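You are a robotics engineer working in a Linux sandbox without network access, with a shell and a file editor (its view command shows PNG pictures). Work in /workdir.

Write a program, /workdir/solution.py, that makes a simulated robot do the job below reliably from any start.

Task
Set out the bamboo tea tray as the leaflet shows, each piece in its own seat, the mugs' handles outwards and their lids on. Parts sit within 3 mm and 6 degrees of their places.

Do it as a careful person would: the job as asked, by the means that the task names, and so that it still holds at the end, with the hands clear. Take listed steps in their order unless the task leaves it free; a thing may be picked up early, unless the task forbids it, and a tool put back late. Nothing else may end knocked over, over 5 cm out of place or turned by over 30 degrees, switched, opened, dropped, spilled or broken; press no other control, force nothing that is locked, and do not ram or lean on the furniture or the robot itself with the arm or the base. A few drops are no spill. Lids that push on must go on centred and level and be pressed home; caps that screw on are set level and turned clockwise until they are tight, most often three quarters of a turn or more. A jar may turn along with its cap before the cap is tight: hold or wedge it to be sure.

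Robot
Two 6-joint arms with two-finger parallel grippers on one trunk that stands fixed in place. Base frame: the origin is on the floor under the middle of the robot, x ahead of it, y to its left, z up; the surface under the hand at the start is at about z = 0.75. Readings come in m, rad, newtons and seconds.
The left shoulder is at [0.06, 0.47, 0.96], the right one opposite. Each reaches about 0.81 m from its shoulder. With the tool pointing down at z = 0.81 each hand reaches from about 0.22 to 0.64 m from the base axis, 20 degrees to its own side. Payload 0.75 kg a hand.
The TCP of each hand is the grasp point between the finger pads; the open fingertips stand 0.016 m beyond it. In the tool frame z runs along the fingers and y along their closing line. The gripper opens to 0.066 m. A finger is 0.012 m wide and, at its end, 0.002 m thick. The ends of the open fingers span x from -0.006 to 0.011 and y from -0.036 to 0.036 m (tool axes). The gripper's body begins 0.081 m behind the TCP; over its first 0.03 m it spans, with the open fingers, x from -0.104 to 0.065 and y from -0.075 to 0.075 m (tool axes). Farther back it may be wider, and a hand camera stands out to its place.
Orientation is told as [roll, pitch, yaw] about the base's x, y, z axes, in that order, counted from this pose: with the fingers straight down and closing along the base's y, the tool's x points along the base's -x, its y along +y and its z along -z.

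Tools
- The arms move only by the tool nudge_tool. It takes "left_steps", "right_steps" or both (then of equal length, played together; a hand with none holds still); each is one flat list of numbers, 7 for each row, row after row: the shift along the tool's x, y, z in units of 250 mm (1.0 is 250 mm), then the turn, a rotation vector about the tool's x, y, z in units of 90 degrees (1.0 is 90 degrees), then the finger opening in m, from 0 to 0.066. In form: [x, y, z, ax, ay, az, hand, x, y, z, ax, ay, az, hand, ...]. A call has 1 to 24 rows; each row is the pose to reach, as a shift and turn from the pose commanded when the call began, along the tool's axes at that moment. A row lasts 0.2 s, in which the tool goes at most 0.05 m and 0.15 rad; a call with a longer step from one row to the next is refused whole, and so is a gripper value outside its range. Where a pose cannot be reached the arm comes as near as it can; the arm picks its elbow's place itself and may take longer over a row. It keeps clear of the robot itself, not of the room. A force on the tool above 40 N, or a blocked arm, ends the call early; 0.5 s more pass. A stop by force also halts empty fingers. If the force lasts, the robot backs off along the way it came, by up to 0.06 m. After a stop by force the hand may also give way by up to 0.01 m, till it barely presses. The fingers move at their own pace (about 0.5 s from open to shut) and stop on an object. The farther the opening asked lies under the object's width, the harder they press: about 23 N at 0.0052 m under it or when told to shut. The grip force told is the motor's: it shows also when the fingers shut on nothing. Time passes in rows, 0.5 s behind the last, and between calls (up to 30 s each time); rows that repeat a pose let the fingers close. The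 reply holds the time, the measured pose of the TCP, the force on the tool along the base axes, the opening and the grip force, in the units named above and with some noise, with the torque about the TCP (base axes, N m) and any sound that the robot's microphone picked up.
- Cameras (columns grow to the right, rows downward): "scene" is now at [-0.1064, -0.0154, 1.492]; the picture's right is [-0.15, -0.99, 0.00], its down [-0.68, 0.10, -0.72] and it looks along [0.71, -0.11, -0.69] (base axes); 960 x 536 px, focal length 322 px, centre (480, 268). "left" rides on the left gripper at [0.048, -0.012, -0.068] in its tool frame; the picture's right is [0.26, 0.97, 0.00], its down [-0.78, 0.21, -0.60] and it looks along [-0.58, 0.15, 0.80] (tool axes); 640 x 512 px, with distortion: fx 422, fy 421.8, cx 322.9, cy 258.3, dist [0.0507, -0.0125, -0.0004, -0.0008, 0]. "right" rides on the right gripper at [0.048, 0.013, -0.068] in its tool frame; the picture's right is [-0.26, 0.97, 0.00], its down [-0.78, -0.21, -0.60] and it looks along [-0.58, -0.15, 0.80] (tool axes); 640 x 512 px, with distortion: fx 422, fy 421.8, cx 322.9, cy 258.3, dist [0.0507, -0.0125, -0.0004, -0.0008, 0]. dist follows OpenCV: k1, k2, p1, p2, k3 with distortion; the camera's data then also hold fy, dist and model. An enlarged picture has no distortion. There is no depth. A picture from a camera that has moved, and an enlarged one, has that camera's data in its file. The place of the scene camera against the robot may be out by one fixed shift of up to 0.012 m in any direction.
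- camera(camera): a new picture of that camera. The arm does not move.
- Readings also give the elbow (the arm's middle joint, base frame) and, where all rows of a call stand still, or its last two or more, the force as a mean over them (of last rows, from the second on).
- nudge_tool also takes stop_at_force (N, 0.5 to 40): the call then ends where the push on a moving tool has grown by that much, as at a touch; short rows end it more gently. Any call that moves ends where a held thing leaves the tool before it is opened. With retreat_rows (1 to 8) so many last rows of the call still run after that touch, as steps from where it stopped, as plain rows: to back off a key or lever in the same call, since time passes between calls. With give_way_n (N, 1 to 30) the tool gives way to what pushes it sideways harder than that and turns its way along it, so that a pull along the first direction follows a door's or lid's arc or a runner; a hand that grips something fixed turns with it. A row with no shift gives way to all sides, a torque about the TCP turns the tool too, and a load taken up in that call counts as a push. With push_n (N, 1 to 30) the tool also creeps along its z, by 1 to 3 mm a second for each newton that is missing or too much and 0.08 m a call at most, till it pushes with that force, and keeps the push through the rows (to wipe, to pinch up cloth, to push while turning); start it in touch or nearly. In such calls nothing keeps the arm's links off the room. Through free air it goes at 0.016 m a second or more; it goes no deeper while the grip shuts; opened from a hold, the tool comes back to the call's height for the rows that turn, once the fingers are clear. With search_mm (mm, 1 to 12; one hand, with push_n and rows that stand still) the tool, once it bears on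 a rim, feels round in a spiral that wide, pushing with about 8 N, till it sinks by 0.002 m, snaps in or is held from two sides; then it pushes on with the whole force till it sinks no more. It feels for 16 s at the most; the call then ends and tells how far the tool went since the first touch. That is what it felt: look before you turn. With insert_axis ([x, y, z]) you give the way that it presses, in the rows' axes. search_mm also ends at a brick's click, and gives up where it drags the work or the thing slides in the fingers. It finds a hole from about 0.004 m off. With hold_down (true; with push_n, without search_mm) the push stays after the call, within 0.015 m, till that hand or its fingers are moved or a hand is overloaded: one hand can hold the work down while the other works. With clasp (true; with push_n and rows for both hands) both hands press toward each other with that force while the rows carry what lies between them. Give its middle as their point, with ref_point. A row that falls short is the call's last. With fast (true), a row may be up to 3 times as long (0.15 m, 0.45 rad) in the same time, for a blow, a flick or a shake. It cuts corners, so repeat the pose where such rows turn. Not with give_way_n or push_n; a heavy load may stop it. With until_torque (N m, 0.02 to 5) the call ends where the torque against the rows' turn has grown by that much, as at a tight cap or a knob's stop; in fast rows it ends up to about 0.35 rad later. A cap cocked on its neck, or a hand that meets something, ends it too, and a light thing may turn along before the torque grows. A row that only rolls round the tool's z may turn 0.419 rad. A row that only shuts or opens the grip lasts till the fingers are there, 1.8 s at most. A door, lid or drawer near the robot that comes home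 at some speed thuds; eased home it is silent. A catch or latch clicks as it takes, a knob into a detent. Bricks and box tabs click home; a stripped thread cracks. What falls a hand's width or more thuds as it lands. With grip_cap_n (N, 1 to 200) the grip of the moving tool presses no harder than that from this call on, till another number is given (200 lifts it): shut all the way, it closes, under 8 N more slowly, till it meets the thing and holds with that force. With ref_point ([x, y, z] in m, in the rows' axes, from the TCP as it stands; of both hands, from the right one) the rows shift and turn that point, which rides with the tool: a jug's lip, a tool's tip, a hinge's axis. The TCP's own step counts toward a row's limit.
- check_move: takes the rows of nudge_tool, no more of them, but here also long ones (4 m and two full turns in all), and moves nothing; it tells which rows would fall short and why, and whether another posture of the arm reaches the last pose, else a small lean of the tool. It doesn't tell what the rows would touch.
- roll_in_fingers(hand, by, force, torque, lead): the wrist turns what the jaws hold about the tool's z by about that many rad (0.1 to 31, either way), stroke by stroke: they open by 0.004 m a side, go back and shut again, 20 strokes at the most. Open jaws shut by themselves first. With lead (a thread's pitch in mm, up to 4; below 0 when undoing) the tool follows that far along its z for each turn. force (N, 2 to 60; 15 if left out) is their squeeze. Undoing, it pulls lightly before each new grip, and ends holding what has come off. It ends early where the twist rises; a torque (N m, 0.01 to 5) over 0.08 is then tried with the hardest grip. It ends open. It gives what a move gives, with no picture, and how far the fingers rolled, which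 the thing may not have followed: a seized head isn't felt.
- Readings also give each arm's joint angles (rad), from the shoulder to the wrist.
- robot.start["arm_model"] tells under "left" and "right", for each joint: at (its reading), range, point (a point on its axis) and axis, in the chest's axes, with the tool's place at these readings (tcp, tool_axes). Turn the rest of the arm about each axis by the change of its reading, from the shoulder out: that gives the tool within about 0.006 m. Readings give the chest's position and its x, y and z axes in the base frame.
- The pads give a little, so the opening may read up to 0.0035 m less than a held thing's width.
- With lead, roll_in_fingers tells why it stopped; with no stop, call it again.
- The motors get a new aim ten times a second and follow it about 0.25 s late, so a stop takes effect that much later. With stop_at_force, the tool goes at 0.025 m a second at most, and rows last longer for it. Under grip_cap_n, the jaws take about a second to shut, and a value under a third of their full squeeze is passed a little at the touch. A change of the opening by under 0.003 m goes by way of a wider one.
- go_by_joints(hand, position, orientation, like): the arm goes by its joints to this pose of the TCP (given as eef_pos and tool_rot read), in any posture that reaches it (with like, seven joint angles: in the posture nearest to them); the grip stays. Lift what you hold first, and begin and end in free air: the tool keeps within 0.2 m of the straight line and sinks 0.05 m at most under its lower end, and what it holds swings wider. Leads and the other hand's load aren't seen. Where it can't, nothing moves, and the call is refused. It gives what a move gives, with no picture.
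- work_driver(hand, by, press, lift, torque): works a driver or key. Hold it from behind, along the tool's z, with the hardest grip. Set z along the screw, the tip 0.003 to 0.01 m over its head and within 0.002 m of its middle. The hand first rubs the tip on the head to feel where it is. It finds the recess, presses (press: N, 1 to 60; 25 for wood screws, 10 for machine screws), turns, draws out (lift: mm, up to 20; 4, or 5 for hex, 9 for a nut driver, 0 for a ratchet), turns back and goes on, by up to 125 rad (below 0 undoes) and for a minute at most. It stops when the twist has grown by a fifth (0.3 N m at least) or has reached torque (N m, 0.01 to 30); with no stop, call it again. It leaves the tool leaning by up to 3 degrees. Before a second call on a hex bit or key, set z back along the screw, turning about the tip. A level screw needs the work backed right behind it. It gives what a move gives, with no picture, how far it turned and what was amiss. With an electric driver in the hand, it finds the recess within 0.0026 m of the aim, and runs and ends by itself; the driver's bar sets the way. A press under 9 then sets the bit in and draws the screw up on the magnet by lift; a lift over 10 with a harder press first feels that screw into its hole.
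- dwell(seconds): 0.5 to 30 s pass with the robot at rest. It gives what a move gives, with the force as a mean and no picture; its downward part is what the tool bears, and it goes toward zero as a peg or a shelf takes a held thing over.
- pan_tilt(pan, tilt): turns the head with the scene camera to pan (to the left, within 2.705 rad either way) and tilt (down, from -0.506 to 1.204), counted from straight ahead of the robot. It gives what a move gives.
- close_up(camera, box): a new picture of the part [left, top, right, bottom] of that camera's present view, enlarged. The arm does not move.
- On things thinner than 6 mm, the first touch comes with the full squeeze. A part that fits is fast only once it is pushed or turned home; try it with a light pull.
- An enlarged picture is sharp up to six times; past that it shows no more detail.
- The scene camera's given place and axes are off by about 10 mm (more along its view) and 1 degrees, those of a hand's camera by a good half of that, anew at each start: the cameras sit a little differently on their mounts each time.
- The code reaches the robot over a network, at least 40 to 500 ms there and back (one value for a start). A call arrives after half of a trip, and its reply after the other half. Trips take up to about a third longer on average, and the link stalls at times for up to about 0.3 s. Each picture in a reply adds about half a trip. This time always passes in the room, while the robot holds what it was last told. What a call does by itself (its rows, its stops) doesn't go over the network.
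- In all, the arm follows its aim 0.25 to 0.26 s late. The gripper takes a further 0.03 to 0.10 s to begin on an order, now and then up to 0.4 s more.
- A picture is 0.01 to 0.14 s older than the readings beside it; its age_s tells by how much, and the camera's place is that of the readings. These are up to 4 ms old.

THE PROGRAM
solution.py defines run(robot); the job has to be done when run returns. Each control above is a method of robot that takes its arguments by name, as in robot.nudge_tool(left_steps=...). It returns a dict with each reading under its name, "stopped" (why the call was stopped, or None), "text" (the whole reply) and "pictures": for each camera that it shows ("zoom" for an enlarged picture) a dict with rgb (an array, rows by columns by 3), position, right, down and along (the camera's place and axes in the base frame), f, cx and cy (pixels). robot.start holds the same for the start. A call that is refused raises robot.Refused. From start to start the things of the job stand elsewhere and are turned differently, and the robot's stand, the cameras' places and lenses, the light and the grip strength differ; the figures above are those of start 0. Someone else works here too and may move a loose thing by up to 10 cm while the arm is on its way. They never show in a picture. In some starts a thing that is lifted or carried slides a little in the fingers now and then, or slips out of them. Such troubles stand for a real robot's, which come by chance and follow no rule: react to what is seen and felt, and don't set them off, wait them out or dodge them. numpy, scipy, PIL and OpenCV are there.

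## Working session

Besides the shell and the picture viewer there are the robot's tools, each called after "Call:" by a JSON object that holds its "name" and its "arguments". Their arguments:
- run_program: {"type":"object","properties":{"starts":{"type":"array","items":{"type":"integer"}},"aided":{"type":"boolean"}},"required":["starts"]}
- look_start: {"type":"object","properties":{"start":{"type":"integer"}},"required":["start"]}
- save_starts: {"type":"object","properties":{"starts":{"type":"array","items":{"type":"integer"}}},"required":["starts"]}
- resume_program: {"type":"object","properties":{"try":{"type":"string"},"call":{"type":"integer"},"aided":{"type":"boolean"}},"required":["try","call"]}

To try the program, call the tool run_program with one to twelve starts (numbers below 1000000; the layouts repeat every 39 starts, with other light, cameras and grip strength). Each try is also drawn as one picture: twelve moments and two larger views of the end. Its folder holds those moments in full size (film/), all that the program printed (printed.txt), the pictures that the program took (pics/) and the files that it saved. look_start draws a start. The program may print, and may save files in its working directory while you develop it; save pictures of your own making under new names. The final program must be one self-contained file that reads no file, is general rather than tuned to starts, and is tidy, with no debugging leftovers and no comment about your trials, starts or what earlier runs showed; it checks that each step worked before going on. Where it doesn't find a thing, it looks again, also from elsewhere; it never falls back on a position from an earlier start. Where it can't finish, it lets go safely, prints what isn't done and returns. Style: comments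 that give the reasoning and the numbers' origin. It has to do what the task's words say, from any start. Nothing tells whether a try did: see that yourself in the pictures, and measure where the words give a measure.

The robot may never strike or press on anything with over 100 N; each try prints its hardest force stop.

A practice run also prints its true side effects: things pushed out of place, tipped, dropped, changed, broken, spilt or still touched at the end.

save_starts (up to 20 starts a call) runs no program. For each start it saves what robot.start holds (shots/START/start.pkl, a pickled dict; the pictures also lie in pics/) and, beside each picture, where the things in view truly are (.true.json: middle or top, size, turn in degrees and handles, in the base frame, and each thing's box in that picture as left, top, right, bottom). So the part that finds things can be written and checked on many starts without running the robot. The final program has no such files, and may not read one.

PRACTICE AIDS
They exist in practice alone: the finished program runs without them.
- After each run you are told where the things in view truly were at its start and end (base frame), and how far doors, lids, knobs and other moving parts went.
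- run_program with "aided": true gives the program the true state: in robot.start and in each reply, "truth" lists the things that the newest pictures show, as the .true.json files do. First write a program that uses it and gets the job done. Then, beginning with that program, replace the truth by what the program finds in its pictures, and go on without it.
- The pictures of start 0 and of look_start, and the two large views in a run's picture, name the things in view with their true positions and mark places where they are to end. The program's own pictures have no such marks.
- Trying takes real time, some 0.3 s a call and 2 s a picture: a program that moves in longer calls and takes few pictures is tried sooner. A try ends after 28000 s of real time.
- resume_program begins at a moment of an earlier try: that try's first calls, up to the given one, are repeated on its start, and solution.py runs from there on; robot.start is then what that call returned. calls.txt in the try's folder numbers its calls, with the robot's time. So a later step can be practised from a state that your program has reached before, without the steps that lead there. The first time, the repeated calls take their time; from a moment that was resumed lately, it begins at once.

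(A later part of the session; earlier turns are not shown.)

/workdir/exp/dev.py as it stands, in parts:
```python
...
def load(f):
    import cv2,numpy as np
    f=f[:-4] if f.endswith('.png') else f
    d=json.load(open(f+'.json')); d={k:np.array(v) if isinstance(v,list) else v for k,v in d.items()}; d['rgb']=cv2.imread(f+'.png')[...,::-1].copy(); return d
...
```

```bash
cd /workdir && cat src/c_things.py src/e_kin.py
```

```text
# --------------------------------------------------------------------------
# The things of the job.  Sizes are in mm and were measured by fitting these
# models to enlarged camera pictures; colours are those of a lit, level face.
# Each frame has its origin in the middle of the foot and z up.
# --------------------------------------------------------------------------

COUNTER = (64, 56, 42)
BAMBOO = (128, 103, 60)
FELT = (74, 100, 114)
WOOD = (98, 54, 33)
CHINA = (170, 166, 155)
STEEL = (115, 113, 108)
FOIL = (46, 83, 137)
RED, YELLOW, GREEN = (135, 46, 40), (169, 130, 36), (53, 106, 58)
BLACK = (22, 22, 21)

TRAY_TOP, BLOCK_TOP, MAT_TOP = 16, 40, 8
STICK_HOLES = [(95, 108), (95, 146), (45, 108), (45, 146)]
MILK_POCKETS = [(90, -128), (32, -128)]
MUG_POCKETS = [(-62, 96), (-62, -96)]
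ORGANISER_POCKET = (75, -3)
SPOON_GROOVES = (24, -24)
DIVIDER_GROOVES = (25, -25)
RACK_HOLES = [(-114.5, y) for y in (75, 25, -25, -75)]
DIVIDER_SLOTS = [(-34.5, 90), (-34.5, 40)]


def dimmed(colour):
    return tuple(0.8 * c for c in colour)


def box(low, high):
    """A solid for the distance checks: (is round, middle, half sizes)."""
    low, high = np.array(low) * MM, np.array(high) * MM
    return False, (low + high) / 2, (high - low) / 2


def ring(inner, outer, low, high, x=0, y=0):
    """An upright tube; its half sizes are half the wall, the wall's radius and half the height."""
    inner = inner or -outer
    return (True, np.array([x, y, (low + high) / 2]) * MM,
            np.array([outer - inner, outer + inner, high - low]) * MM / 2)


class Kind:
    """What the things of one sort share.

    spins: how many turns about its z leave it alike (0 for a round thing).
    rests: the axes of its own that can point up when it lies loose.
    """

    def __init__(self, name, patches, solids, colours=(), spins=1, rests=(Z,), mass=0.02):
        self.name, self.solids, self.colours = name, solids, colours
        self.spins, self.rests, self.mass = spins, [unit(np.array(r, float)) for r in rests], mass
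        self.mesh = Mesh(patches)
        self.skin = self.mesh.surface_points(max(5 * MM, self.mesh.radius / 7))

    def likes(self, count=24):
        """The turns in its own frame that leave it alike."""
        angles = np.linspace(0, 2 * np.pi, self.spins or count, endpoint=False)
        return np.array([pose_of(turn(a * Z)) for a in angles])


def tray_kind():
    groove = np.array([(-114, -8.3), (-32, -8.3), (-32, -15.2), (14, -15.2),
                       (14, 15.2), (-32, 15.2), (-32, 8.3), (-114, 8.3)])
    pockets = ([(circle(x, y, 34), 4) for x, y in MUG_POCKETS]
               + [(circle(x, y, 16.4, 28), 4) for x, y in MILK_POCKETS]
               + [(groove + [0, y], 11) for y in SPOON_GROOVES]
               + [(oblong(*ORGANISER_POCKET, 44, 156), 6)])
    patches = slab(oblong(0, 0, 240, 340, 12), 0, TRAY_TOP, BAMBOO, pockets, 19.3)
    patches += slab(oblong(70, 127, 84, 70, 4), TRAY_TOP, BLOCK_TOP, BAMBOO,
                    [(circle(x, y, 6.8, 20), TRAY_TOP + 1) for x, y in STICK_HOLES], 19.3)
    return Kind("tray", patches, [box((-120, -170, 0), (120, 170, TRAY_TOP)),
                                  box((28, 92, 0), (112, 162, BLOCK_TOP))], [BAMBOO])


def left_mat_kind():
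    patches = slab(oblong(0, 0, 340, 234.5, 10), 0, MAT_TOP, FELT, step=500)
    solids = [box((-170, -117, 0), (170, 117, MAT_TOP))]
    for x, length in ((123, 28), (24.5, 20), (-37.5, 28), (-136, 20)):  # rests for the spoons
        patches += slab(oblong(x, 0, length, 23, 1), MAT_TOP, 14, FELT, step=500)
        solids.append(box((x - length / 2, -11.5, 0), (x + length / 2, 11.5, 14)))
    return Kind("left mat", patches, solids, [FELT])


def right_mat_kind():
    patches = slab(oblong(0, 0, 310, 234.5, 10), 0, MAT_TOP, FELT, step=500)
    patches += slab(oblong(-114.5, 0, 30, 180, 5), MAT_TOP, 32, FELT,
                    [(circle(x, y, 6.8, 20), MAT_TOP + 1) for x, y in RACK_HOLES], 19.3)
    solids = [box((-155, -117, 0), (155, 117, MAT_TOP)), box((-130, -90, 0), (-99, 90, 32))]
    for x, y in DIVIDER_SLOTS:
        patches += slab(oblong(x, y, 46, 14.5, 2), MAT_TOP, 22, FELT,
                        [(oblong(x, y, 35, 5), MAT_TOP + 1)], 9.3)
        solids.append(box((x - 23, y - 7.5, 0), (x + 23, y + 7.5, 22)))
    return Kind("right mat", patches, solids, [FELT])


def stick_kind(name, colour):
    profile = [(4.7, 0), (6, 3), (6, 82), (4.7, 85)]
    return Kind(name, turned(profile, colour, 20), [ring(0, 6, 0, 85)], [colour], 0, (Z, X), 0.005)


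def organiser_kind():
    side = [(15, -73)]
    for y in sorted(DIVIDER_GROOVES):
        side += [(15, y - 2.5), (17.5, y - 2.5), (17.5, y + 2.5), (15, y + 2.5)]
    side = np.array(side + [(15, 73)])
    patches = slab(oblong(0, 0, 42, 154), 0, 40, WOOD, [(np.vstack([side, -side]), 4)], 7.3)
    solids = [box((15, -77, 0), (21, 77, 40)), box((-21, -77, 0), (-15, 77, 40)),
              box((-21, 73, 0), (21, 77, 40)), box((-21, -77, 0), (21, -73, 40)),
              box((-21, -77, 0), (21, 77, 4))]
    return Kind("organiser", patches, solids, [WOOD], 2, (Z, X, -Z), 0.08)


def cuboid_kind(name, size, colour, rests):
    low, high = (-size[0] / 2, -size[1] / 2, 0), (size[0] / 2, size[1] / 2, size[2])
    return Kind(name, block(low, high, colour), [box(low, high)], [colour], 2, rests)


def milk_kind():
    profile = [(13.8, 0), (14.7, 1), (17.4, 25.2), (19.5, 25.2), (19.5, 26)]
    return Kind("milk", turned(profile, [CHINA, CHINA, FOIL, FOIL], 28),
                [ring(0, 15.5, 0, 13), ring(0, 17, 13, 25), ring(0, 19.5, 24.5, 26)],
                [FOIL, CHINA], 0, (Z, (0.98, 0, 0.19), -Z), 0.015)


def mug_kind():
    bend = np.linspace(0, np.pi / 2, 5)
    handle = ([(31, 21.3)] + [(45.4 + 16.6 * np.sin(a), 41 - 16.6 * np.cos(a)) for a in bend]
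              + [(50 + 12 * np.cos(a), 58.3 + 12 * np.sin(a)) for a in bend] + [(32, 70.3)])
    profile = [(28.3, 0), (31.9, 3.6), (34, 85), (30, 85), (28, 5)]
    patches = turned(profile, [CHINA] * 3 + [dimmed(CHINA)]) + tube(handle, 4.9, CHINA)
    solids = [ring(29.7, 33.8, 55, 85), ring(28.5, 33, 0, 55), ring(0, 31, 0, 5),
              box((33, -5, 18), (67, 5, 75))]
    return Kind("mug", patches, solids, [CHINA], 1, (Z,), 0.22)


def spoon_kind():
    def rim(scale, z):
        return at_height(circle(0, 0, scale, 28) * [20, 12.9] + [42, 0], z)

    def section(x, half, top):
        return np.array([(x, -half, top - 3), (x, half, top - 3), (x, half, top), (x, -half, top)])

    shine = (150, 148, 140)
    patches = lofted([rim(0.3, 0), rim(0.75, 2.6), rim(1, 6.4)], shine)
    patches += lofted([section(-61.5, 4.1, 3), section(-56, 5, 3.3), section(6.7, 2.6, 11.3),
                       section(23, 2.7, 7.3)], shine)
    solids = [box((22, -12, 1), (62, 12, 6.4)), box((-25, -3.3, 5), (22, 3.3, 11)),
              box((-62, -5, 0), (-25, 5, 7))]
    return Kind("spoon", patches, solids, [CHINA], 1, (Z, -Z))


def infuser_kind():
    profile = [(21.8, 0), (24, 2.3), (28, 52), (33, 52), (33, 54.5), (28, 54.5), (28, 64),
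               (24.5, 64), (21, 3)]
    patches = turned(profile, [dimmed(STEEL)] * 3 + [STEEL] * 4 + [dimmed(STEEL)])
    solids = [ring(24.5, 28, 30, 64), ring(22, 26, 0, 30), ring(0, 24, 0, 3), ring(26, 33, 52, 54.5)]
    return Kind("infuser", patches, solids, [CHINA], 0, (Z, (0.985, 0, 0.17), -Z), 0.05)


def lid_kind():
    profile = [(23, 0), (23, 5), (30, 5), (30, 10.1), (28.7, 11.4), (8, 11.4), (8, 26), (6, 28)]
    return Kind("lid", turned(profile, WOOD), [ring(0, 23, 0, 5), ring(0, 30, 5, 11.4),
                                               ring(0, 8, 11, 28)],
                [WOOD], 0, (Z, (0.6, 0, -0.8)), 0.025)


KINDS = {kind.name: kind for kind in (
    tray_kind(), left_mat_kind(), right_mat_kind(), organiser_kind(), milk_kind(), mug_kind(),
    spoon_kind(), infuser_kind(), lid_kind(),
    stick_kind("sugar stick", CHINA), stick_kind("coffee stick", WOOD),
    cuboid_kind("divider", (34, 4, 52), BAMBOO, (Y,)),
    cuboid_kind("red carton", (27, 43, 64), RED, (Z, X, Y)),
    cuboid_kind("yellow carton", (27, 43, 64), YELLOW, (Z, X, Y)),
    cuboid_kind("green carton", (27, 43, 64), GREEN, (Z, X, Y)))}


def distances(solids, points):
    """From each point to the nearest of some solids; negative inside."""
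    nearest = np.full(len(points), np.inf)
    for is_round, middle, half in solids:
        local = points - middle
        if is_round:
            over = np.column_stack([np.abs(np.hypot(local[:, 0], local[:, 1]) - half[1]) - half[0],
                                    np.abs(local[:, 2]) - half[2]])
        else:
            over = np.abs(local) - half
        outside = np.linalg.norm(np.maximum(over, 0), axis=1)
        nearest = np.minimum(nearest, outside + np.minimum(over.max(axis=1), 0))
    return nearest


# --------------------------------------------------------------------------
# The hand, in mm along the tool's axes, fitted to its outline in the pictures.
# --------------------------------------------------------------------------

# Sections of a finger: z, its span in x, and its inner and outer face counted
# from half the opening.  The inner face slopes by 6 degrees, so the tips grip.
FINGER = [(-47, -25.4, 24.6, 7.0, 26.6), (-30, -18.8, 17.7, 4.9, 23.1),
          (-10, -11.3, 14.0, 2.7, 14.0), (17.2, -1.2, 8.7, 0.0, 1.6)]
FINGER_ROOT = ((-28, 7, -62), (30, 28, -46))
PAD = np.array([3.7, 0, 14]) * MM  # where the tips bear on what they hold
HAND_BLOCKS = [((-26, -77, -100), (22, 77, -62)),  # rail
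               ((-40, -26, -140), (24, 26, -95)),  # motor
               ((-108, -23, -136), (-40, 23, -92)),  # unused camera housing
               ((-30, -30, -225), (30, 30, -140))]  # wrist
CAMERA_BLOCK = ((38, -2, -92), (68, 28, -62))  # on the right hand; mirrored on the left


def finger_patches():
    return lofted([np.array([(a, inner, z), (b, inner, z), (b, outer, z), (a, outer, z)])
                   for z, a, b, inner, outer in FINGER], BLACK)


def both_fingers(patches, opening):
    return [patch for sign in (1, -1) for patch in
            moved(patches, np.diag([1, sign, 1]), (0, sign * opening / 2 / MM, 0))]


def hand_patches(side):
    camera = moved(block(*CAMERA_BLOCK, BLACK), np.diag([1, 1 if side == "right" else -1, 1]))
    return [patch for low, high in HAND_BLOCKS for patch in block(low, high, BLACK)] + camera
# --------------------------------------------------------------------------
# The arms' geometry, from robot.start["arm_model"]: waist, shoulder, elbow,
# forearm roll, wrist pitch and wrist roll.  Here both arms count their angles
# alike; the left arm's readings have the opposite sign at three joints.
# --------------------------------------------------------------------------

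SHOULDER = {"left": np.array([0.06, 0.47, 0.96]), "right": np.array([0.06, -0.47, 0.96])}
READING_SIGN = {"left": np.array([-1, 1, 1, -1, 1, -1]), "right": np.ones(6)}
UPPER_ARM = np.array([0.0596, 0.0, 0.30])
FOREARM = 0.30
WRIST_TO_TCP = 0.1998
JOINT_LOW = np.array([-3.054, -1.815, 0.035, -3.054, -1.833, -3.054])
JOINT_HIGH = np.array([3.054, 1.222, 3.107, 3.054, 2.199, 3.054])
FINGERS_DOWN = np.diag([-1.0, 1.0, -1.0])  # the tool's axes at roll, pitch and yaw zero


def about(axis, angles):
    """Rotation matrices about the y (1) or z (2) axis for an array of angles."""
    i, j = (axis + 1) % 3, (axis + 2) % 3
    out = np.zeros(np.shape(angles) + (3, 3))
    out[..., axis, axis] = 1
    out[..., i, i] = out[..., j, j] = np.cos(angles)
    out[..., j, i] = np.sin(angles)
    out[..., i, j] = -out[..., j, i]
    return out


def chain(side, joints):
    """The tool's pose, and each joint's axis and a point on it."""
    rot, place = np.eye(3), SHOULDER[side]
    axes, places = [], []
    links = (0 * Z, UPPER_ARM, FOREARM * Z, 0 * Z, 0 * Z, WRIST_TO_TCP * Z)
    for angle, axis, link in zip(joints, (2, 1, 1, 2, 1, 2), links):
        axes.append(rot[:, axis])
        places.append(place)
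        rot = rot @ about(axis, angle)
        place = place + rot @ link
    return pose_of(rot, place), np.array(axes), np.array(places)


def joint_twists(axes, places):
    """The tool's twist for a turn of each joint (6 x 6)."""
    return np.vstack([axes.T, np.cross(places, axes).T])


def joints_for(side, poses):
    """Joint angles (elbow up, wrist bent down) for tool poses, and the reach to spare."""
    wrist = poses[..., :3, 3] - WRIST_TO_TCP * poses[..., :3, 2] - SHOULDER[side]
    waist = np.arctan2(wrist[..., 1], wrist[..., 0])
    span = np.linalg.norm(wrist, axis=-1)
    upper, crank = np.linalg.norm(UPPER_ARM), np.arctan2(UPPER_ARM[0], UPPER_ARM[2])
    bend = np.arccos(np.clip((span ** 2 - upper ** 2 - FOREARM ** 2) / (2 * upper * FOREARM), -1, 1))
    shoulder = (np.arccos(wrist[..., 2] / span) - crank
                - np.arctan2(FOREARM * np.sin(bend), upper + FOREARM * np.cos(bend)))
    elbow = bend + crank
    rest = np.swapaxes(about(2, waist) @ about(1, shoulder + elbow), -1, -2) @ poses[..., :3, :3]
    joints = np.stack([waist, shoulder, elbow, np.arctan2(rest[..., 1, 2], rest[..., 0, 2]),
                       np.arccos(np.clip(rest[..., 2, 2], -1, 1)),
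                       np.arctan2(rest[..., 2, 1], -rest[..., 2, 0])], axis=-1)
    return joints, upper + FOREARM - span


def weight_torques(tool, axes, places, load=0.0):
    """What the links' weight puts on each joint (N m); masses as on arms of this size."""
    elbow, wrist = places[2], places[3]
    masses = [(0.8, 0.35 * places[1] + 0.65 * elbow, 2), (0.75, 0.35 * elbow + 0.65 * wrist, 4),
              (0.7, tool[:3, 3] - 0.11 * tool[:3, 2] - 0.012 * tool[:3, 0], 6),
              (load, tool[:3, 3], 6)]
    torques = np.zeros(6)
    for mass, point, count in masses:
        arms = point - places[:count]
        torques[:count] += 9.81 * mass * (axes[:count, 1] * arms[:, 0] - axes[:count, 0] * arms[:, 1])
    return torques


def read_pose(reading, side):
    rot = Rotation.from_euler("xyz", reading[side + "_tool_rot"]).as_matrix() @ FINGERS_DOWN
    return pose_of(rot, reading[side + "_eef_pos"])
```

```bash
cd /workdir && cat src/d_view.py exp/dev.py && cat solution.py
```

```text
# --------------------------------------------------------------------------
# Pictures: what the models should look like, and where their edges really are.
# --------------------------------------------------------------------------

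class View:
    """An undistorted picture.  The pose's columns are its right, down and along."""

    def __init__(self, picture, camera):
        self.camera = camera
        axes = np.column_stack([picture["right"], picture["down"], picture["along"]])
        self.told = pose_of(Rotation.from_matrix(axes).as_matrix(), picture["position"])
        self.pose = self.told.copy()
        self.sway = None
        self.focal = float(picture["f"])
        self.centre = np.array([picture["cx"], picture["cy"]], float)
        rgb = np.ascontiguousarray(picture["rgb"])
        if picture.get("dist") is not None:
            lens = np.array([[self.focal, 0, self.centre[0]],
                             [0, picture.get("fy", self.focal), self.centre[1]], [0, 0, 1]])
            ideal = lens.copy()
            ideal[1, 1] = self.focal
            rgb = cv2.undistort(rgb, lens, np.array(picture["dist"], float), None, ideal)
        else:
            self.centre -= 0.5  # told from the picture's corner; used from the first pixel's middle
        self.rgb = rgb
        self.size = np.array(rgb.shape[1::-1])
        self._soft = None

    @property
    def soft(self):
        if self._soft is None:
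            self._soft = cv2.GaussianBlur(self.rgb.astype(np.float32), (0, 0), 0.7)
        return self._soft

    def local(self, points):
        return (points - self.pose[:3, 3]) @ self.pose[:3, :3]

    def pixels(self, points):
        local = self.local(points)
        return self.centre + self.focal * local[..., :2] / np.maximum(local[..., 2:], 1e-4)

    def rays(self, pixels):
        """The directions through pixels in the camera's axes, of depth one."""
        flat = (pixels - self.centre) / self.focal
        return np.concatenate([flat, np.ones(flat.shape[:-1] + (1,))], axis=-1)

    def on_level(self, pixels, z):
        rays = self.rays(np.asarray(pixels, float)) @ self.pose[:3, :3].T
        return self.pose[:3, 3] + rays * (z - self.pose[2, 3]) / rays[..., 2:]

    def inside(self, pixels, border=0.0):
        return np.all((pixels >= border) & (pixels <= self.size - 1 - border), axis=-1)

    def sample(self, pixels, image=None):
        """Colours at an (n, m, 2) array of places."""
        return cv2.remap(self.soft if image is None else image, pixels.astype(np.float32), None,
                         cv2.INTER_LINEAR, borderMode=cv2.BORDER_REPLICATE)


class Sight:
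    """The faces that a view has in front of it, ready for casting rays."""

    def __init__(self, view, bodies):
        self.view, self.bodies = view, bodies
        corners, owners, colours = [np.zeros((0, 3, 3))], [np.zeros(0, int)], [np.zeros((0, 3))]
        for index, body in enumerate(bodies):
            mesh = body.mesh
            middle = view.local(apply(body.pose, mesh.middle))
            if middle[2] > 1.5 * mesh.radius:
                spread = 1.6 * view.focal * mesh.radius / (middle[2] - mesh.radius)
                if not view.inside(view.centre + view.focal * middle[:2] / middle[2], -spread):
                    continue
            relative = inv(view.pose) @ body.pose
            local = apply(relative, mesh.points)[mesh.triangles]
            facing = np.sum(mesh.normals @ relative[:3, :3].T * local[:, 0], axis=1) < 0
            facing &= local[:, :, 2].max(axis=1) > 0.004
            corners.append(local[facing])
            owners.append(np.full(facing.sum(), index))
            # The light comes from above: upright faces show about 0.6 of a level one.
            lit = 0.6 + 0.4 * np.maximum(mesh.normals[facing] @ body.pose[2, :3], -0.3)
            colours.append(mesh.colours[facing] * lit[:, None])
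        self.corners, self.owners = np.vstack(corners), np.concatenate(owners)
        self.colours = np.vstack(colours)
        depth = self.corners[:, :, 2:]
        flat = view.centre + view.focal * self.corners[:, :, :2] / np.maximum(depth, 1e-4)
        near = depth.min(axis=1) < 0.002
        self.low = np.where(near, -1e9, flat.min(axis=1)).astype(np.float32)
        self.high = np.where(near, 1e9, flat.max(axis=1)).astype(np.float32)

    def cast(self, pixels):
        """Depth, owner (-1 for none) and expected colour of what each pixel shows."""
        depth = np.full(len(pixels), np.inf)
        owner = np.full(len(pixels), -1)
        colour = np.tile(np.array(COUNTER, float), (len(pixels), 1))
        flat = pixels.astype(np.float32)
        pairs = [np.zeros((2, 0), int)]
        for part in np.array_split(np.argsort(flat[:, 0]), len(flat) // 150 + 1):
            if not len(part):
                continue
            faces = np.flatnonzero(np.all((self.low <= flat[part].max(axis=0))
                                          & (self.high >= flat[part].min(axis=0)), axis=1))
            u, v = flat[part, :1], flat[part, 1:]
            low, high = self.low[faces], self.high[faces]
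            i, j = np.nonzero((u >= low[:, 0]) & (u <= high[:, 0])
                              & (v >= low[:, 1]) & (v <= high[:, 1]))
            pairs.append(np.array([part[i], faces[j]]))
        ray, face = np.hstack(pairs)
        way = self.view.rays(pixels)[ray]
        a, b, c = np.moveaxis(self.corners[face], 1, 0)
        bc = np.cross(b, c)
        parts = [np.einsum("ij,ij->i", way, side) for side in (bc, np.cross(c, a), np.cross(a, b))]
        hit = (parts[0] <= 0) & (parts[1] <= 0) & (parts[2] <= 0) & (sum(parts) < 0)
        far = np.einsum("ij,ij->i", a, bc)[hit] / sum(parts)[hit]
        order = np.argsort(-far)
        order = order[far[order] > 0.004]
        ray, face = ray[hit][order], face[hit][order]
        depth[ray], owner[ray], colour[ray] = far[order], self.owners[face], self.colours[face]
        return depth, owner, colour


def outline_points(view, body, spacing, most):
    """Points along a body's creases and outlines, with their normals in the picture."""
    mesh = body.mesh
    eye = apply(inv(body.pose), view.pose[:3, 3])
    facing = np.sum(mesh.normals * (eye - mesh.points[mesh.triangles[:, 0]]), axis=1) > 0
    first, second = facing[mesh.edge_faces].T
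    index = np.flatnonzero((first != second) | (mesh.creased & first))
    ends = apply(body.pose, mesh.points[mesh.edges[index]])
    ahead = view.local(ends)[:, :, 2].min(axis=1) > 0.012
    index, ends = index[ahead], ends[ahead]
    flat = view.pixels(ends)
    near = np.all((flat.max(axis=1) > 0) & (flat.min(axis=1) < view.size), axis=1)
    index, ends, flat = index[near], ends[near], flat[near]
    way = flat[:, 1] - flat[:, 0]
    length = np.minimum(np.linalg.norm(way, axis=1), view.size[0])
    total = np.cumsum(length)
    if not len(total):
        return np.zeros((0, 3)), np.zeros((0, 2)), index
    step = max(spacing, total[-1] / most)
    marks = np.arange(step / 2, total[-1], step)
    edge = np.searchsorted(total, marks)
    part = 1 - (total[edge] - marks) / length[edge]
    points = ends[edge, 0] + part[:, None] * (ends[edge, 1] - ends[edge, 0])
    return points, unit(way[edge][:, ::-1] * [1, -1]), index[edge]


def brightness_and_hue(logs):
    """Splits log colours into brightness and two numbers that shade leaves alone."""
    return logs.mean(axis=-1), np.stack([(logs[..., 0] - logs[..., 2]) / 2 ** 0.5,
                                         (2 * logs[..., 1] - logs[..., 0] - logs[..., 2]) / 6 ** 0.5],
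                                        axis=-1)


def log_colour(rgb):
    return np.log(np.maximum(rgb, 0) + 8.0)  # the offset calms the grain in dark places


class Edges:
    """The visible edge points of some bodies in one view."""

    def __init__(self, view, targets, bodies, spacing=5.0, most=500):
        self.view = view
        sight = Sight(view, bodies)
        found = [outline_points(view, body, spacing, most) for body in targets]
        points, normals, index = (np.concatenate(part) for part in zip(*found))
        target = np.concatenate([np.full(len(f[0]), k) for k, f in enumerate(found)])
        pixels = view.pixels(points)
        keep = np.flatnonzero(view.inside(pixels, 4))
        depth = view.local(points[keep])[:, 2]
        keep = keep[sight.cast(pixels[keep])[0] > depth - 0.7 * MM]
        offsets = 1.3 * normals[keep]
        _, owner, colour = sight.cast(np.vstack([pixels[keep] - offsets, pixels[keep] + offsets]))
        veiled = np.array([body.veil for body in bodies] + [False])[owner].reshape(2, -1).any(axis=0)
        before, after = log_colour(colour).reshape(2, -1, 3)
        shown = ~veiled & (np.abs(after - before).max(axis=1) > 0.02)
        # Two like faces of one body, one behind the other, still part at an outline.
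        shown |= ~veiled & (np.ptp(owner.reshape(2, -1), axis=0) != 0)
        keep = keep[shown]
        self.points, self.normals, self.pixels = points[keep], normals[keep], pixels[keep]
        self.target, self.index = target[keep], index[keep]
        self.step_light, self.step_hue = brightness_and_hue((after - before)[shown])

    def __len__(self):
        return len(self.points)

    def likeness(self, before, after, rows=slice(None)):
        """How well the step between two colours suits each edge's expected one (0 to 1)."""
        light, hue = brightness_and_hue(log_colour(after) - log_colour(before))
        want_light, want_hue = self.step_light[rows, None], self.step_hue[rows, None]
        wanted = np.linalg.norm(want_hue, axis=-1)
        strength = np.sqrt(light ** 2 + 2.5 * np.sum(hue ** 2, axis=-1))
        # Blur and colour cast scale a change of hue, so its direction counts, not its size.
        along = np.sum(hue * unit(want_hue), axis=-1)
        stray = np.linalg.norm(hue - np.clip(along, 0.25 * wanted, 1.3 * wanted)[..., None]
                               * unit(want_hue), axis=-1)
        fit = 1 / (1 + (stray / (0.05 + 0.10 * wanted + 0.10 * np.abs(light))) ** 2)
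        # Shadows can reverse a step in brightness, but seldom a large one.
        fit *= np.where(light * want_light < 0, 0.15 + 0.7 * np.exp(-np.abs(want_light) / 0.2)
                        + 0.5 * np.minimum(wanted, 0.5), 1.0).clip(0, 1)
        return fit * strength ** 2 / (strength ** 2 + 0.07 ** 2)

    def best_shift(self, rows, covariance):
        """The shift of some edge points in the picture that suits it best."""
        rows = rows[np.linspace(0, len(rows) - 1, min(len(rows), 110)).astype(int)]
        spread = np.sqrt(np.diag(covariance))
        reach = np.minimum(3 * spread + 2, 90)
        pitch = max(1.5, np.sqrt(reach.prod()) / 13)
        image = cv2.GaussianBlur(self.view.soft, (0, 0), 0.45 * pitch)
        axes = [np.arange(-(r // pitch), r // pitch + 1) * pitch for r in reach]
        shifts = np.stack(np.meshgrid(*axes), axis=-1).reshape(-1, 2)
        places = self.pixels[rows, None] + shifts
        across = (0.8 + 0.7 * pitch) * self.normals[rows, None]
        score = self.likeness(self.view.sample(places - across, image),
                              self.view.sample(places + across, image), rows)
        score = np.where(self.view.inside(places), score, score.mean()).mean(axis=0)
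        unlikely = np.sum(shifts @ np.linalg.inv(covariance + np.eye(2)) * shifts, axis=1)
        return shifts[np.argmax(score - 0.004 * unlikely)], pitch

    def search(self, shifts, reach):
        """Steps in colour along each normal: their offsets and their likeness, best first."""
        marks = np.arange(-reach - 3, reach + 3.1, 0.5)
        middle = self.pixels + shifts
        tangents = self.normals[:, ::-1] * [1, -1]
        line = middle[:, None] + marks[None, :, None] * self.normals[:, None]
        profile = sum(self.view.sample(line + k * tangents[:, None]) for k in (-1.5, 0, 1.5)) / 3
        slope = np.linalg.norm(profile[:, 2:] - profile[:, :-2], axis=-1)[:, 3:-3]
        like = self.likeness(profile[:, :-8], profile[:, 8:])[:, 1:-1]
        left, mid, right = slope[:, :-2], slope[:, 1:-1], slope[:, 2:]
        like *= (mid > left) & (mid >= right) & self.view.inside(line[:, 5:-5], 2)
        # Sharpening draws a faint false step on both sides of each strong one.
        like *= np.minimum(1.6 * mid / (cv2.dilate(mid, np.ones((1, 15))) + 1e-6), 1) ** 3
        offsets = marks[5:-5] + 0.25 * (left - right) / np.minimum(left - 2 * mid + right, -1e-6)
        offsets += np.sum(shifts * self.normals, axis=1)[:, None]
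        best = np.argsort(-like, axis=1)[:, :5]
        self.offsets = np.take_along_axis(offsets, best, axis=1)
        self.likes = np.take_along_axis(like, best, axis=1)

    def gradients(self, directions):
        """How far each point moves along a direction of the picture, per twist of its body."""
        local = self.view.local(self.points)
        flat = local[:, :2] / local[:, 2:]
        way = np.column_stack([directions, -np.sum(directions * flat, axis=1)])
        way = (way * self.view.focal / local[:, 2:]) @ self.view.pose[:3, :3].T
        return np.hstack([np.cross(self.points, way), way])

    def matches(self, expected, spread):
        """Each point's offset to its likeliest step, and the trust in it (0 to 1)."""
        weights = self.likes * np.exp(-0.5 * ((self.offsets - expected[:, None])
                                              / np.reshape(spread, (-1, 1))) ** 2)
        best = np.argmax(weights, axis=1)
        rows = np.arange(len(best))
        top = weights[rows, best]
        return self.offsets[rows, best], top / (weights.sum(axis=1) + 0.25)


import json,pickle,glob,os,sys,time
def src(*names):
    for n in names: exec(compile(open('/workdir/src/'+n+'.py').read(),n,'exec'),globals())
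def load(f):
    import cv2,numpy as np
    f=f[:-4] if f.endswith('.png') else f
    d=json.load(open(f+'.json')); d={k:np.array(v) if isinstance(v,list) else v for k,v in d.items()}; d['rgb']=cv2.imread(f+'.png')[...,::-1].copy(); return d
def draw(view,targets,bodies,k=1,gain=1.6,crop=None,spacing=3):
    im=(255*np.clip(view.rgb/255*gain,0,1)**0.8).astype(np.uint8)[...,::-1].copy()
    im=cv2.resize(im,None,fx=k,fy=k,interpolation=cv2.INTER_CUBIC)
    e=Edges(view,targets,bodies,spacing,3000)
    if len(e):
        e.search(np.zeros((len(e),2)),3); off,w=e.matches(np.zeros(len(e)),1.0)
        for p,ww in zip((e.pixels+0.5)*k-0.5,w): cv2.circle(im,(int(round(p[0])),int(round(p[1]))),0 if k<2 else 1,(0,255,0) if ww>0.35 else (255,0,255),-1)
        if crop:
            a=np.maximum((e.pixels.min(0)-crop)*k,0).astype(int); b=((e.pixels.max(0)+crop)*k).astype(int); im=im[a[1]:b[1],a[0]:b[0]]
    return im
def sheet(out,ims,W=1700):
    rows=[[]]
    for i in ims:
        if sum(j.shape[1] for j in rows[-1])+i.shape[1]>W and rows[-1]: rows.append([])
        rows[-1].append(i)
    R=[]
    for r in rows:
        h=max(i.shape[0] for i in r); R.append(np.hstack([np.pad(i,((0,h-i.shape[0]),(0,2),(0,0))) for i in r]))
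    w=max(r.shape[1] for r in R)
    cv2.imwrite(out,np.vstack([np.pad(r,((0,2),(0,w-r.shape[1]),(0,0))) for r in R]))
exec(open('/workdir/exp/dev.py').read(),globals()); src('a_geom','e_kin')
import pickle
def sagband(side,q):
    t=weight_torques(*chain(side,q))
    return (np.array([0,1.1,0,0,-1,0])+np.array([0,3.28,2.4,10,9,20])*t)*1e-3,(np.array([2.5,8,3,3,3.5,4.5])+np.array([0,1.55,1.8,5,5,0])*np.abs(t))*1e-3
def tool(p,yaw=0,tilt=0,az=0): return pose_of(turn(az*Z)@turn(-tilt*Y)@turn((yaw-az)*Z)@FINGERS_DOWN,p)
class A:
    def __init__(s,robot,side,L): s.r,s.side,s.L=robot,side,L; s.w=0.066
    def read(s,r): s.q=joints_for(s.side,read_pose(r,s.side))[0]; s.qj=np.array(r[s.side+'_joint angles'])[[0,1,3,4,5,6]]*READING_SIGN[s.side]; s.m=(s.q+s.qj)/2; s.last=r
    def go(s,T):
        r=s.r.go_by_joints(hand=s.side,position=T[:3,3].tolist(),orientation=Rotation.from_matrix(T[:3,:3]@FINGERS_DOWN).as_euler('xyz').tolist()); s.cmd=T.copy(); s.aim=joints_for(s.side,T)[0]; s.read(r); return r
    def play(s,qs,tag=None,**kw):
        out=[]; a=s.aim
        for q in qs:
            Ta,Tb=chain(s.side,a)[0],chain(s.side,q)[0]; n=int(np.ceil(max(np.linalg.norm(Ta[:3,3]-Tb[:3,3])/0.04,turn_angle(Ta,Tb)/0.11,1e-9)))
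            out+=[a+(q-a)*(i+1)/n for i in range(n)]; a=q
        for k in range(0,len(out),20):
            rows=[]
            for q in out[k:k+20]: d=six_of(inv(s.cmd)@chain(s.side,q)[0]); rows+=list(d[3:]/.25)+list(d[:3]/(np.pi/2))+[s.w]
            m0=s.m; r=s.r.nudge_tool(**{s.side+'_steps':[float(x) for x in rows]},**kw); s.aim=out[k:k+20][-1]; s.cmd=chain(s.side,s.aim)[0]; s.read(r)
        s.L.append(dict(tag=tag,side=s.side,qs=np.array(qs),m0=m0,q=s.q,qj=s.qj,r={k:v for k,v in r.items() if k not in('truth','pictures')})); return r
    def to(s,q,n,hold,tag,centre=True,learn=0):
        sag,band=sagband(s.side,q); d=np.clip((q-s.m)/0.0007,-1,1); b=-sag+d*band-learn
        qs=[s.m+b]+[s.m+(q-s.m)*(i+1)/n+b for i in range(n)]+[q+b]*hold+[q-sag]*centre
        s.play(qs,dict(tag,target=q,b=b,n=n,hold=hold))
def run(robot):
    L=[]; R=A(robot,'right',L); Lf=A(robot,'left',L); seed=int(abs(robot.start['left_eef_pos'][0])*1e4); rng=np.random.default_rng(seed)
    Lf.go(tool([0.2,0.55,1.1])); R.go(tool([0.3,-0.4,1.05]))
    for it in range(14):
        a=R
        while True:
            az=rng.uniform(0.0,0.9); rr=rng.uniform(0.3,0.72); tilt=rng.uniform(0,0.8)
            T=tool([0.06+rr*np.cos(az),-0.47+rr*np.sin(az),0.93],az+rng.uniform(-.8,.8),tilt,az+rng.uniform(-.6,.6)); q,sp=joints_for('right',T)
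            if sp>0.015 and q[4]>0.4 and T[0,3]<0.62: break
        hold=[1,2,4][it%3]; up=joints_for('right',shifted(T,0.03*Z))[0]
        a.play([up-sagband('right',up)[0]],{'k':'far'})
        a.to(q,3,hold,{'k':'down30'})
        for k in range(3): a.to(q,1,hold,{'k':'fix%d'%k})
        p=robot.camera(camera='right')['pictures']['right']; L.append(dict(tag={'k':'pic'},pic={k:v for k,v in p.items() if k!='rgb'}))
        r=robot.dwell(seconds=2); a.read(r); L.append(dict(tag={'k':'dwell'},q=a.q,qj=a.qj))
        T=shifted(T,[*rng.normal(0,0.0015,2),0]); q=joints_for('right',T)[0]
        for k in range(2): a.to(q,1,hold,{'k':'side%d'%k})
        T=shifted(T,-0.008*Z); q=joints_for('right',T)[0]; a.to(q,[2,4][it%2],hold,{'k':'down8'})
        T=shifted(T,-0.008*Z); q=joints_for('right',T)[0]; a.to(q,[2,4][it%2],hold,{'k':'down8b'},centre=False)
        T=shifted(T,0.008*Z); q=joints_for('right',T)[0]; a.to(q,2,hold,{'k':'up8'})
    pickle.dump(L,open('log.pkl','wb'))
    # how near may the hands come?
    out=open('near.txt','w')
    for tilt,dz in ((0.9,0.03),):
        TR=tool([0.34,0.0,0.99],1.05,tilt,1.05); TL=tool([0.34,0.0,0.99+dz],-1.05,tilt,-1.05); R.w=0.012; Lf.w=0.03
        R.play([joints_for('right',TR)[0]]); print(R.last['text'][:300],file=out)
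        for back in (0.12,0.08,0.05,0.03,0.015,0.0,-0.01):
            T=TL@pose_of(None,[0,0,-back-0.012]); r=Lf.play([joints_for('left',T)[0]]); print(back,r['stopped'],(np.array(r['left_eef_pos'])-T[:3,3]).round(4),r['left_wrist_force'],[k for k in r if k not in robot.start],file=out)
        robot.camera(camera='left'); robot.close_up(camera='scene',box=[330,150,630,320])
        Lf.play([joints_for('left',TL@pose_of(None,[0,0,-0.12]))[0]])
    out.close()
```

View /workdir/start0/pics/000_scene.png

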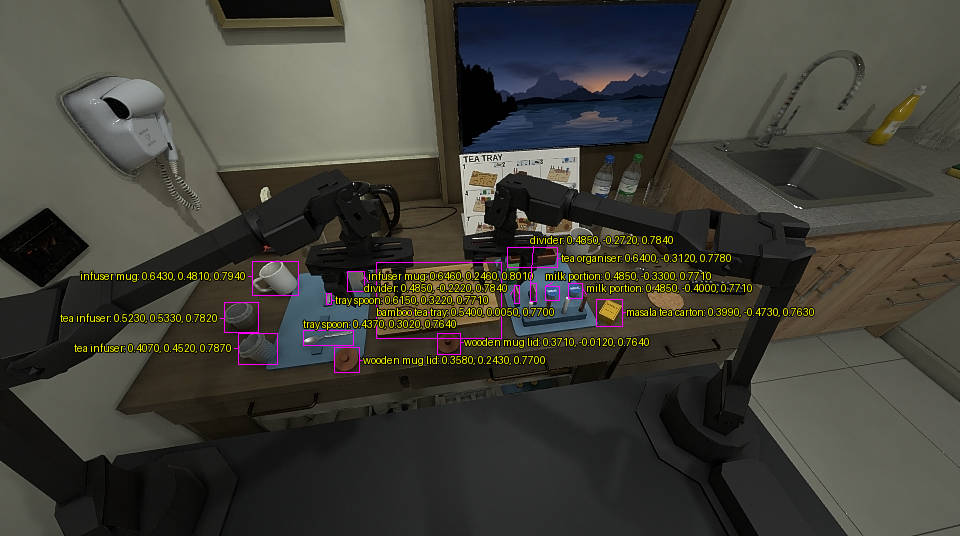

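```bash
cd /workdir && ls runs/005_start2 runs/005_start2/pics | head -70 && cat exp/base0.py exp/mont.py && python3 -c "
import json;d=json.load(open('shots/3/pics/000_scene.true.json'));print(type(d));print(json.dumps(d)[:2500])"
```

```text
runs/005_start2:
calls.txt
film
film.png
log.pkl
pics
printed.txt
solution.py

runs/005_start2/pics:
000_left.json
000_left.png
000_right.json
000_right.png
000_scene.json
000_scene.png
005_scene.json
005_scene.png
006_zoom.json
006_zoom.png
007_zoom.json
007_zoom.png
008_zoom.json
008_zoom.png
010_right.json
010_right.png
013_right.json
013_right.png
016_right.json
016_right.png
018_right.json
018_right.png
020_right.json
020_right.png
023_right.json
023_right.png
025_right.json
025_right.png
028_right.json
028_right.png
030_right.json
030_right.png
033_right.json
033_right.png
035_right.json
035_right.png
037_right.json
037_right.png
040_right.json
040_right.png
042_right.json
042_right.png
044_right.json
044_right.png
047_right.json
047_right.png
049_right.json
049_right.png
051_right.json
051_right.png
052_zoom.json
052_zoom.png
053_zoom.json
053_zoom.png
056_zoom.json
056_zoom.png
058_zoom.json
058_zoom.png
061_zoom.json
061_zoom.png
import time, pickle, os, sys
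import numpy as np, cv2
from scipy.spatial.transform import Rotation as Rot
DOWN = np.diag([-1.0, 1.0, -1.0])
def rv(v): return Rot.from_rotvec(v).as_matrix()
def logr(R): return Rot.from_matrix(R).as_rotvec()
def T_(R=None, p=None):
    T=np.eye(4)
    if R is not None: T[:3,:3]=R
    if p is not None: T[:3,3]=p
    return T
def rpy2R(r): return Rot.from_euler('xyz', r).as_matrix() @ DOWN
def R2rpy(R): return Rot.from_matrix(R @ DOWN).as_euler('xyz')
def Rx(a): return rv([a,0,0])
def Ry(a): return rv([0,a,0])
def Rz(a): return rv([0,0,a])
def fk(side,q):
    s = 1 if side=='right' else -1
    q0,q1,q2,q3,q4,q5=q
    p=np.array([0.06,-0.47*s,0.96]); R=Rz(s*q0)@Ry(q1)
    p=p+R@[0.06,0,0.3]; R=R@Ry(q2); p=p+R@[0,0,0.3]
    R=R@Rz(s*q3)@Ry(q4)@Rz(s*q5)
    return T_(R,p+R@[0,0,0.1997])
def q6(r,side): return np.array(r[side+'_joint angles'])[[0,1,3,4,5,6]]
def pose(r,side): return T_(rpy2R(r[side+'_tool_rot']), r[side+'_eef_pos'])
class Log:
    def __init__(s,robot): s.r=robot; s.L=[('start',{},s.strip(robot.start),0)]
    def strip(s,r):
        d=dict(r); d['pictures']={k:{a:b for a,b in v.items() if a!='rgb'} for k,v in r.get('pictures',{}).items()}; return d
    def __call__(s,name,tag=None,**kw):
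        t=time.time(); r=getattr(s.r,name)(**kw); s.L.append((name,dict(kw,tag=tag),s.strip(r),time.time()-t)); return r
    def save(s): pickle.dump(s.L,open('log.pkl','wb'))
class Arm:
    def __init__(s,log,side): s.log=log; s.side=side; s.cmd=None; s.w=0.066
    def joints(s,T):
        r=s.log('go_by_joints',hand=s.side,position=list(map(float,T[:3,3])),orientation=list(map(float,R2rpy(T[:3,:3]))),tag=T.copy()); s.cmd=T.copy(); return r
    def move(s,T,step=0.04,hold=0,w=None,**kw):
        if w is not None: s.w=w
        D=np.linalg.inv(s.cmd)@T; v=logr(D[:3,:3])
        n=int(max(1,np.ceil(max(np.linalg.norm(D[:3,3])/step,np.linalg.norm(v)/0.14))))
        rows=[list(D[:3,3]*i/n/0.25)+list(v*i/n/(np.pi/2))+[s.w] for i in list(range(1,n+1))+[n]*hold]
        r=s.log('nudge_tool',**{s.side+'_steps':[float(x) for x in sum(rows,[])]},tag=T.copy(),**kw); s.cmd=T.copy(); return r
def ik(side,T,flip=False):
    s = 1 if side=='right' else -1
    w=T[:3,3]-0.1997*T[:3,2]-[0.06,-0.47*s,0.96]
    h=np.arctan2(w[1],w[0]); r=np.hypot(w[0],w[1]); d=np.hypot(r,w[2])
    a,b=np.hypot(.06,.3),.3; off=np.arctan2(.06,.3)
    c=(d*d-a*a-b*b)/(2*a*b)
    if abs(c)>1: return None
    e=np.arccos(c); q1=np.arctan2(r,w[2])-np.arctan2(b*np.sin(e),a+b*np.cos(e))-off; q2=e+off
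    M=(Rz(h)@Ry(q1+q2)).T@T[:3,:3]
    q4=np.arccos(np.clip(M[2,2],-1,1)); q3=np.arctan2(M[1,2],M[0,2]); q5=np.arctan2(M[2,1],-M[2,0])
    return np.array([s*h,q1,q2,s*q3,q4,s*q5])
def proj(pic,P):
    d=np.asarray(P)-pic['position']; z=d@pic['along']
    return np.array([pic['cx']+pic['f']*(d@pic['right'])/z, pic['cy']+pic['f']*(d@pic['down'])/z])
def zoom(log,cam,pic,P,k,tag=None):
    h,w=pic['rgb'].shape[:2]; u,v=proj(pic,P); a,b=w/k/2,h/k/2
    u=np.clip(u,a,w-a); v=np.clip(v,b,h-b)
    return log('close_up',camera=cam,box=[int(u-a),int(v-b),int(u+a),int(v+b)],tag=tag)
def tool(p,yaw=0,tilt=0,az=0):
    return T_(Rz(az)@Ry(-tilt)@Rz(yaw-az)@DOWN,p)
def look(P,d,yaw,tilt=0,az=None,side='right'):
    T=tool([0,0,0],yaw,tilt,yaw if az is None else az)
    a=T[:3,:3]@[-0.58,-0.15 if side=='right' else 0.15,0.8]
    T[:3,3]=np.asarray(P)-a*d
    return T
import sys,cv2,numpy as np,os
out,cols,w=sys.argv[1],int(sys.argv[2]),int(sys.argv[3]); ims=[]
for f in sys.argv[4:]:
    im=cv2.imread(f); im=cv2.resize(im,(w,int(im.shape[0]*w/im.shape[1])),interpolation=cv2.INTER_AREA)
    cv2.putText(im,os.path.basename(f)[:-4],(4,14),0,0.45,(0,255,255),1); ims.append(im)
h=max(i.shape[0] for i in ims); ims=[np.pad(i,((0,h-i.shape[0]),(0,0),(0,0))) for i in ims]
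while len(ims)%cols: ims.append(ims[0]*0)
cv2.imwrite(out,np.vstack([np.hstack(ims[i:i+cols]) for i in range(0,len(ims),cols)]))
<class 'dict'>
{"time_s": 0.0, "things": [{"name": "bamboo tea tray", "centre": [0.49, -0.095, 0.77], "size": [0.34, 0.24, 0.04], "yaw": -90.0, "tilt": 0, "foot_top_z": [0.75, 0.79], "box": [423, 292, 557, 373]}, {"name": "infuser mug", "centre": [0.621, 0.321, 0.801], "size": [0.1, 0.066, 0.085], "yaw": 75.0, "tilt": 0, "foot_top_z": [0.758, 0.843], "box": [322, 276, 360, 312]}, {"name": "tea infuser", "centre": [0.484, 0.404, 0.782], "size": [0.066, 0.063, 0.064], "yaw": 86.0, "tilt": 0, "foot_top_z": [0.75, 0.814], "box": [281, 322, 312, 353]}, {"name": "wooden mug lid", "centre": [0.3, 0.329, 0.769], "size": [0.06, 0.06, 0.028], "yaw": 13.0, "tilt": 14, "foot_top_z": [0.746, 0.791], "box": [295, 392, 324, 421]}, {"name": "tray spoon", "centre": [0.305, 0.065, 0.756], "size": [0.026, 0.124, 0.012], "yaw": -159.0, "tilt": 0, "foot_top_z": [0.75, 0.762], "box": [401, 383, 452, 410]}, {"name": "infuser mug", "centre": [0.596, 0.146, 0.801], "size": [0.1, 0.066, 0.085], "yaw": 0.0, "tilt": 0, "foot_top_z": [0.758, 0.843], "box": [389, 280, 413, 318]}, {"name": "tea infuser", "centre": [0.358, 0.184, 0.79], "size": [0.066, 0.063, 0.064], "yaw": 79.0, "tilt": 0, "foot_top_z": [0.758, 0.822], "box": [359, 355, 388, 388]}, {"name": "wooden mug lid", "centre": [0.405, 0.286, 0.772], "size": [0.06, 0.06, 0.028], "yaw": -68.0, "tilt": 0, "foot_top_z": [0.758, 0.786], "box": [326, 354, 351, 376]}, {"name": "tray spoon", "centre": [0.5, 0.26, 0.768], "size": [0.026, 0.124, 0.012], "yaw": -176.0, "tilt": 4, "foot_top_z": [0.758, 0.778], "box": [333, 326, 379, 339]}, {"name": "tea organiser", "centre": [0.59, -0.412, 0.778], "size": [0.154, 0.042, 0.04], "yaw":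 -90.0, "tilt": 0, "foot_top_z": [0.758, 0.798], "box": [559, 280, 615, 301]}, {"name": "divider", "centre": [0.435, -0.322, 0.784], "size": [0.004, 0.034, 0.052], "yaw": -90.0, "tilt": 0, "foot_top_z": [0.758, 0.81], "box": [570, 321, 578, 341]}, {"name": "milk portion", "centre": [0.341, -0.592, 0.763], "size": [0.039, 0.039, 0.026], "yaw": -120.0, "tilt": 0, "foot_top_z": [0.75, 0.776], "box": [679, 350, 697, 367]}, {"name": "divider", "centre": [0.435, -0.372, 0.784], "size": [0.004, 0.034, 0.052], "yaw": -90.0, "tilt": 0, "foot_top_z": [0.758, 0.81], "box": [588, 320, 597, 339]}, {"name": "milk portion", "centre": [0.435, -0.5, 0.771], "size": [0.039, 0.039, 0.026], "yaw": -90.0, "tilt": 0, "foot_top_z": [0.758, 0.784], "box": [630, 322, 646, 338]}, {"name": "breakfast tea carton", "centre": [0.666, -0.185, 0.782], "size"
```

```bash
cd /workdir && python3 exp/mont.py tmp/a.png 2 900 runs/005_start2/pics/00[678]_zoom.png runs/005_start15/pics/00[678]_zoom.png && cat runs/005_start2/pics/006_zoom.json | head -c 900; cat tmp/top.txt
```

```text
{"position": [-0.1112, -0.0079, 1.4837], "right": [-0.0818, -0.9966, 0.0], "down": [-0.7476, 0.0614, -0.6613], "along": [0.6591, -0.0541, -0.7501], "f": 1630.3, "cx": 496.0, "cy": 164.0, "age_s": 0.036}  439 root      20   0    1388   1040    944 S   0.0   0.0   0:00.12 memfd:sea+
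  440 agent     20   0    6020   5060   3788 S   0.0   0.1   0:00.09 bash
  864 root      20   0       0      0      0 I   0.0   0.0   0:00.00 kworker/0+
 1183 root      20   0       0      0      0 I   0.0   0.0   0:00.00 kworker/u+
 1364 root      20   0       0      0      0 I   0.0   0.0   0:00.01 kworker/0+
 1405 root      20   0       0      0      0 I   0.0   0.0   0:00.00 kdamond.0
 1416 agent     20   0    5760   2636   1624 S   0.0   0.1   0:00.00 bash
 1427 agent     20   0    8452   5740   3464 R   0.0   0.1   0:00.00 top
 1428 agent     20   0    7696   3192   2804 S   0.0   0.1   0:00.00 tail
 1429 agent     20   0    4520   2668   2296 S   0.0   0.1   0:00.00 grep
 1430 agent     20   0    7696   3292   2904 S   0.0   0.1   0:00.00 tail
```

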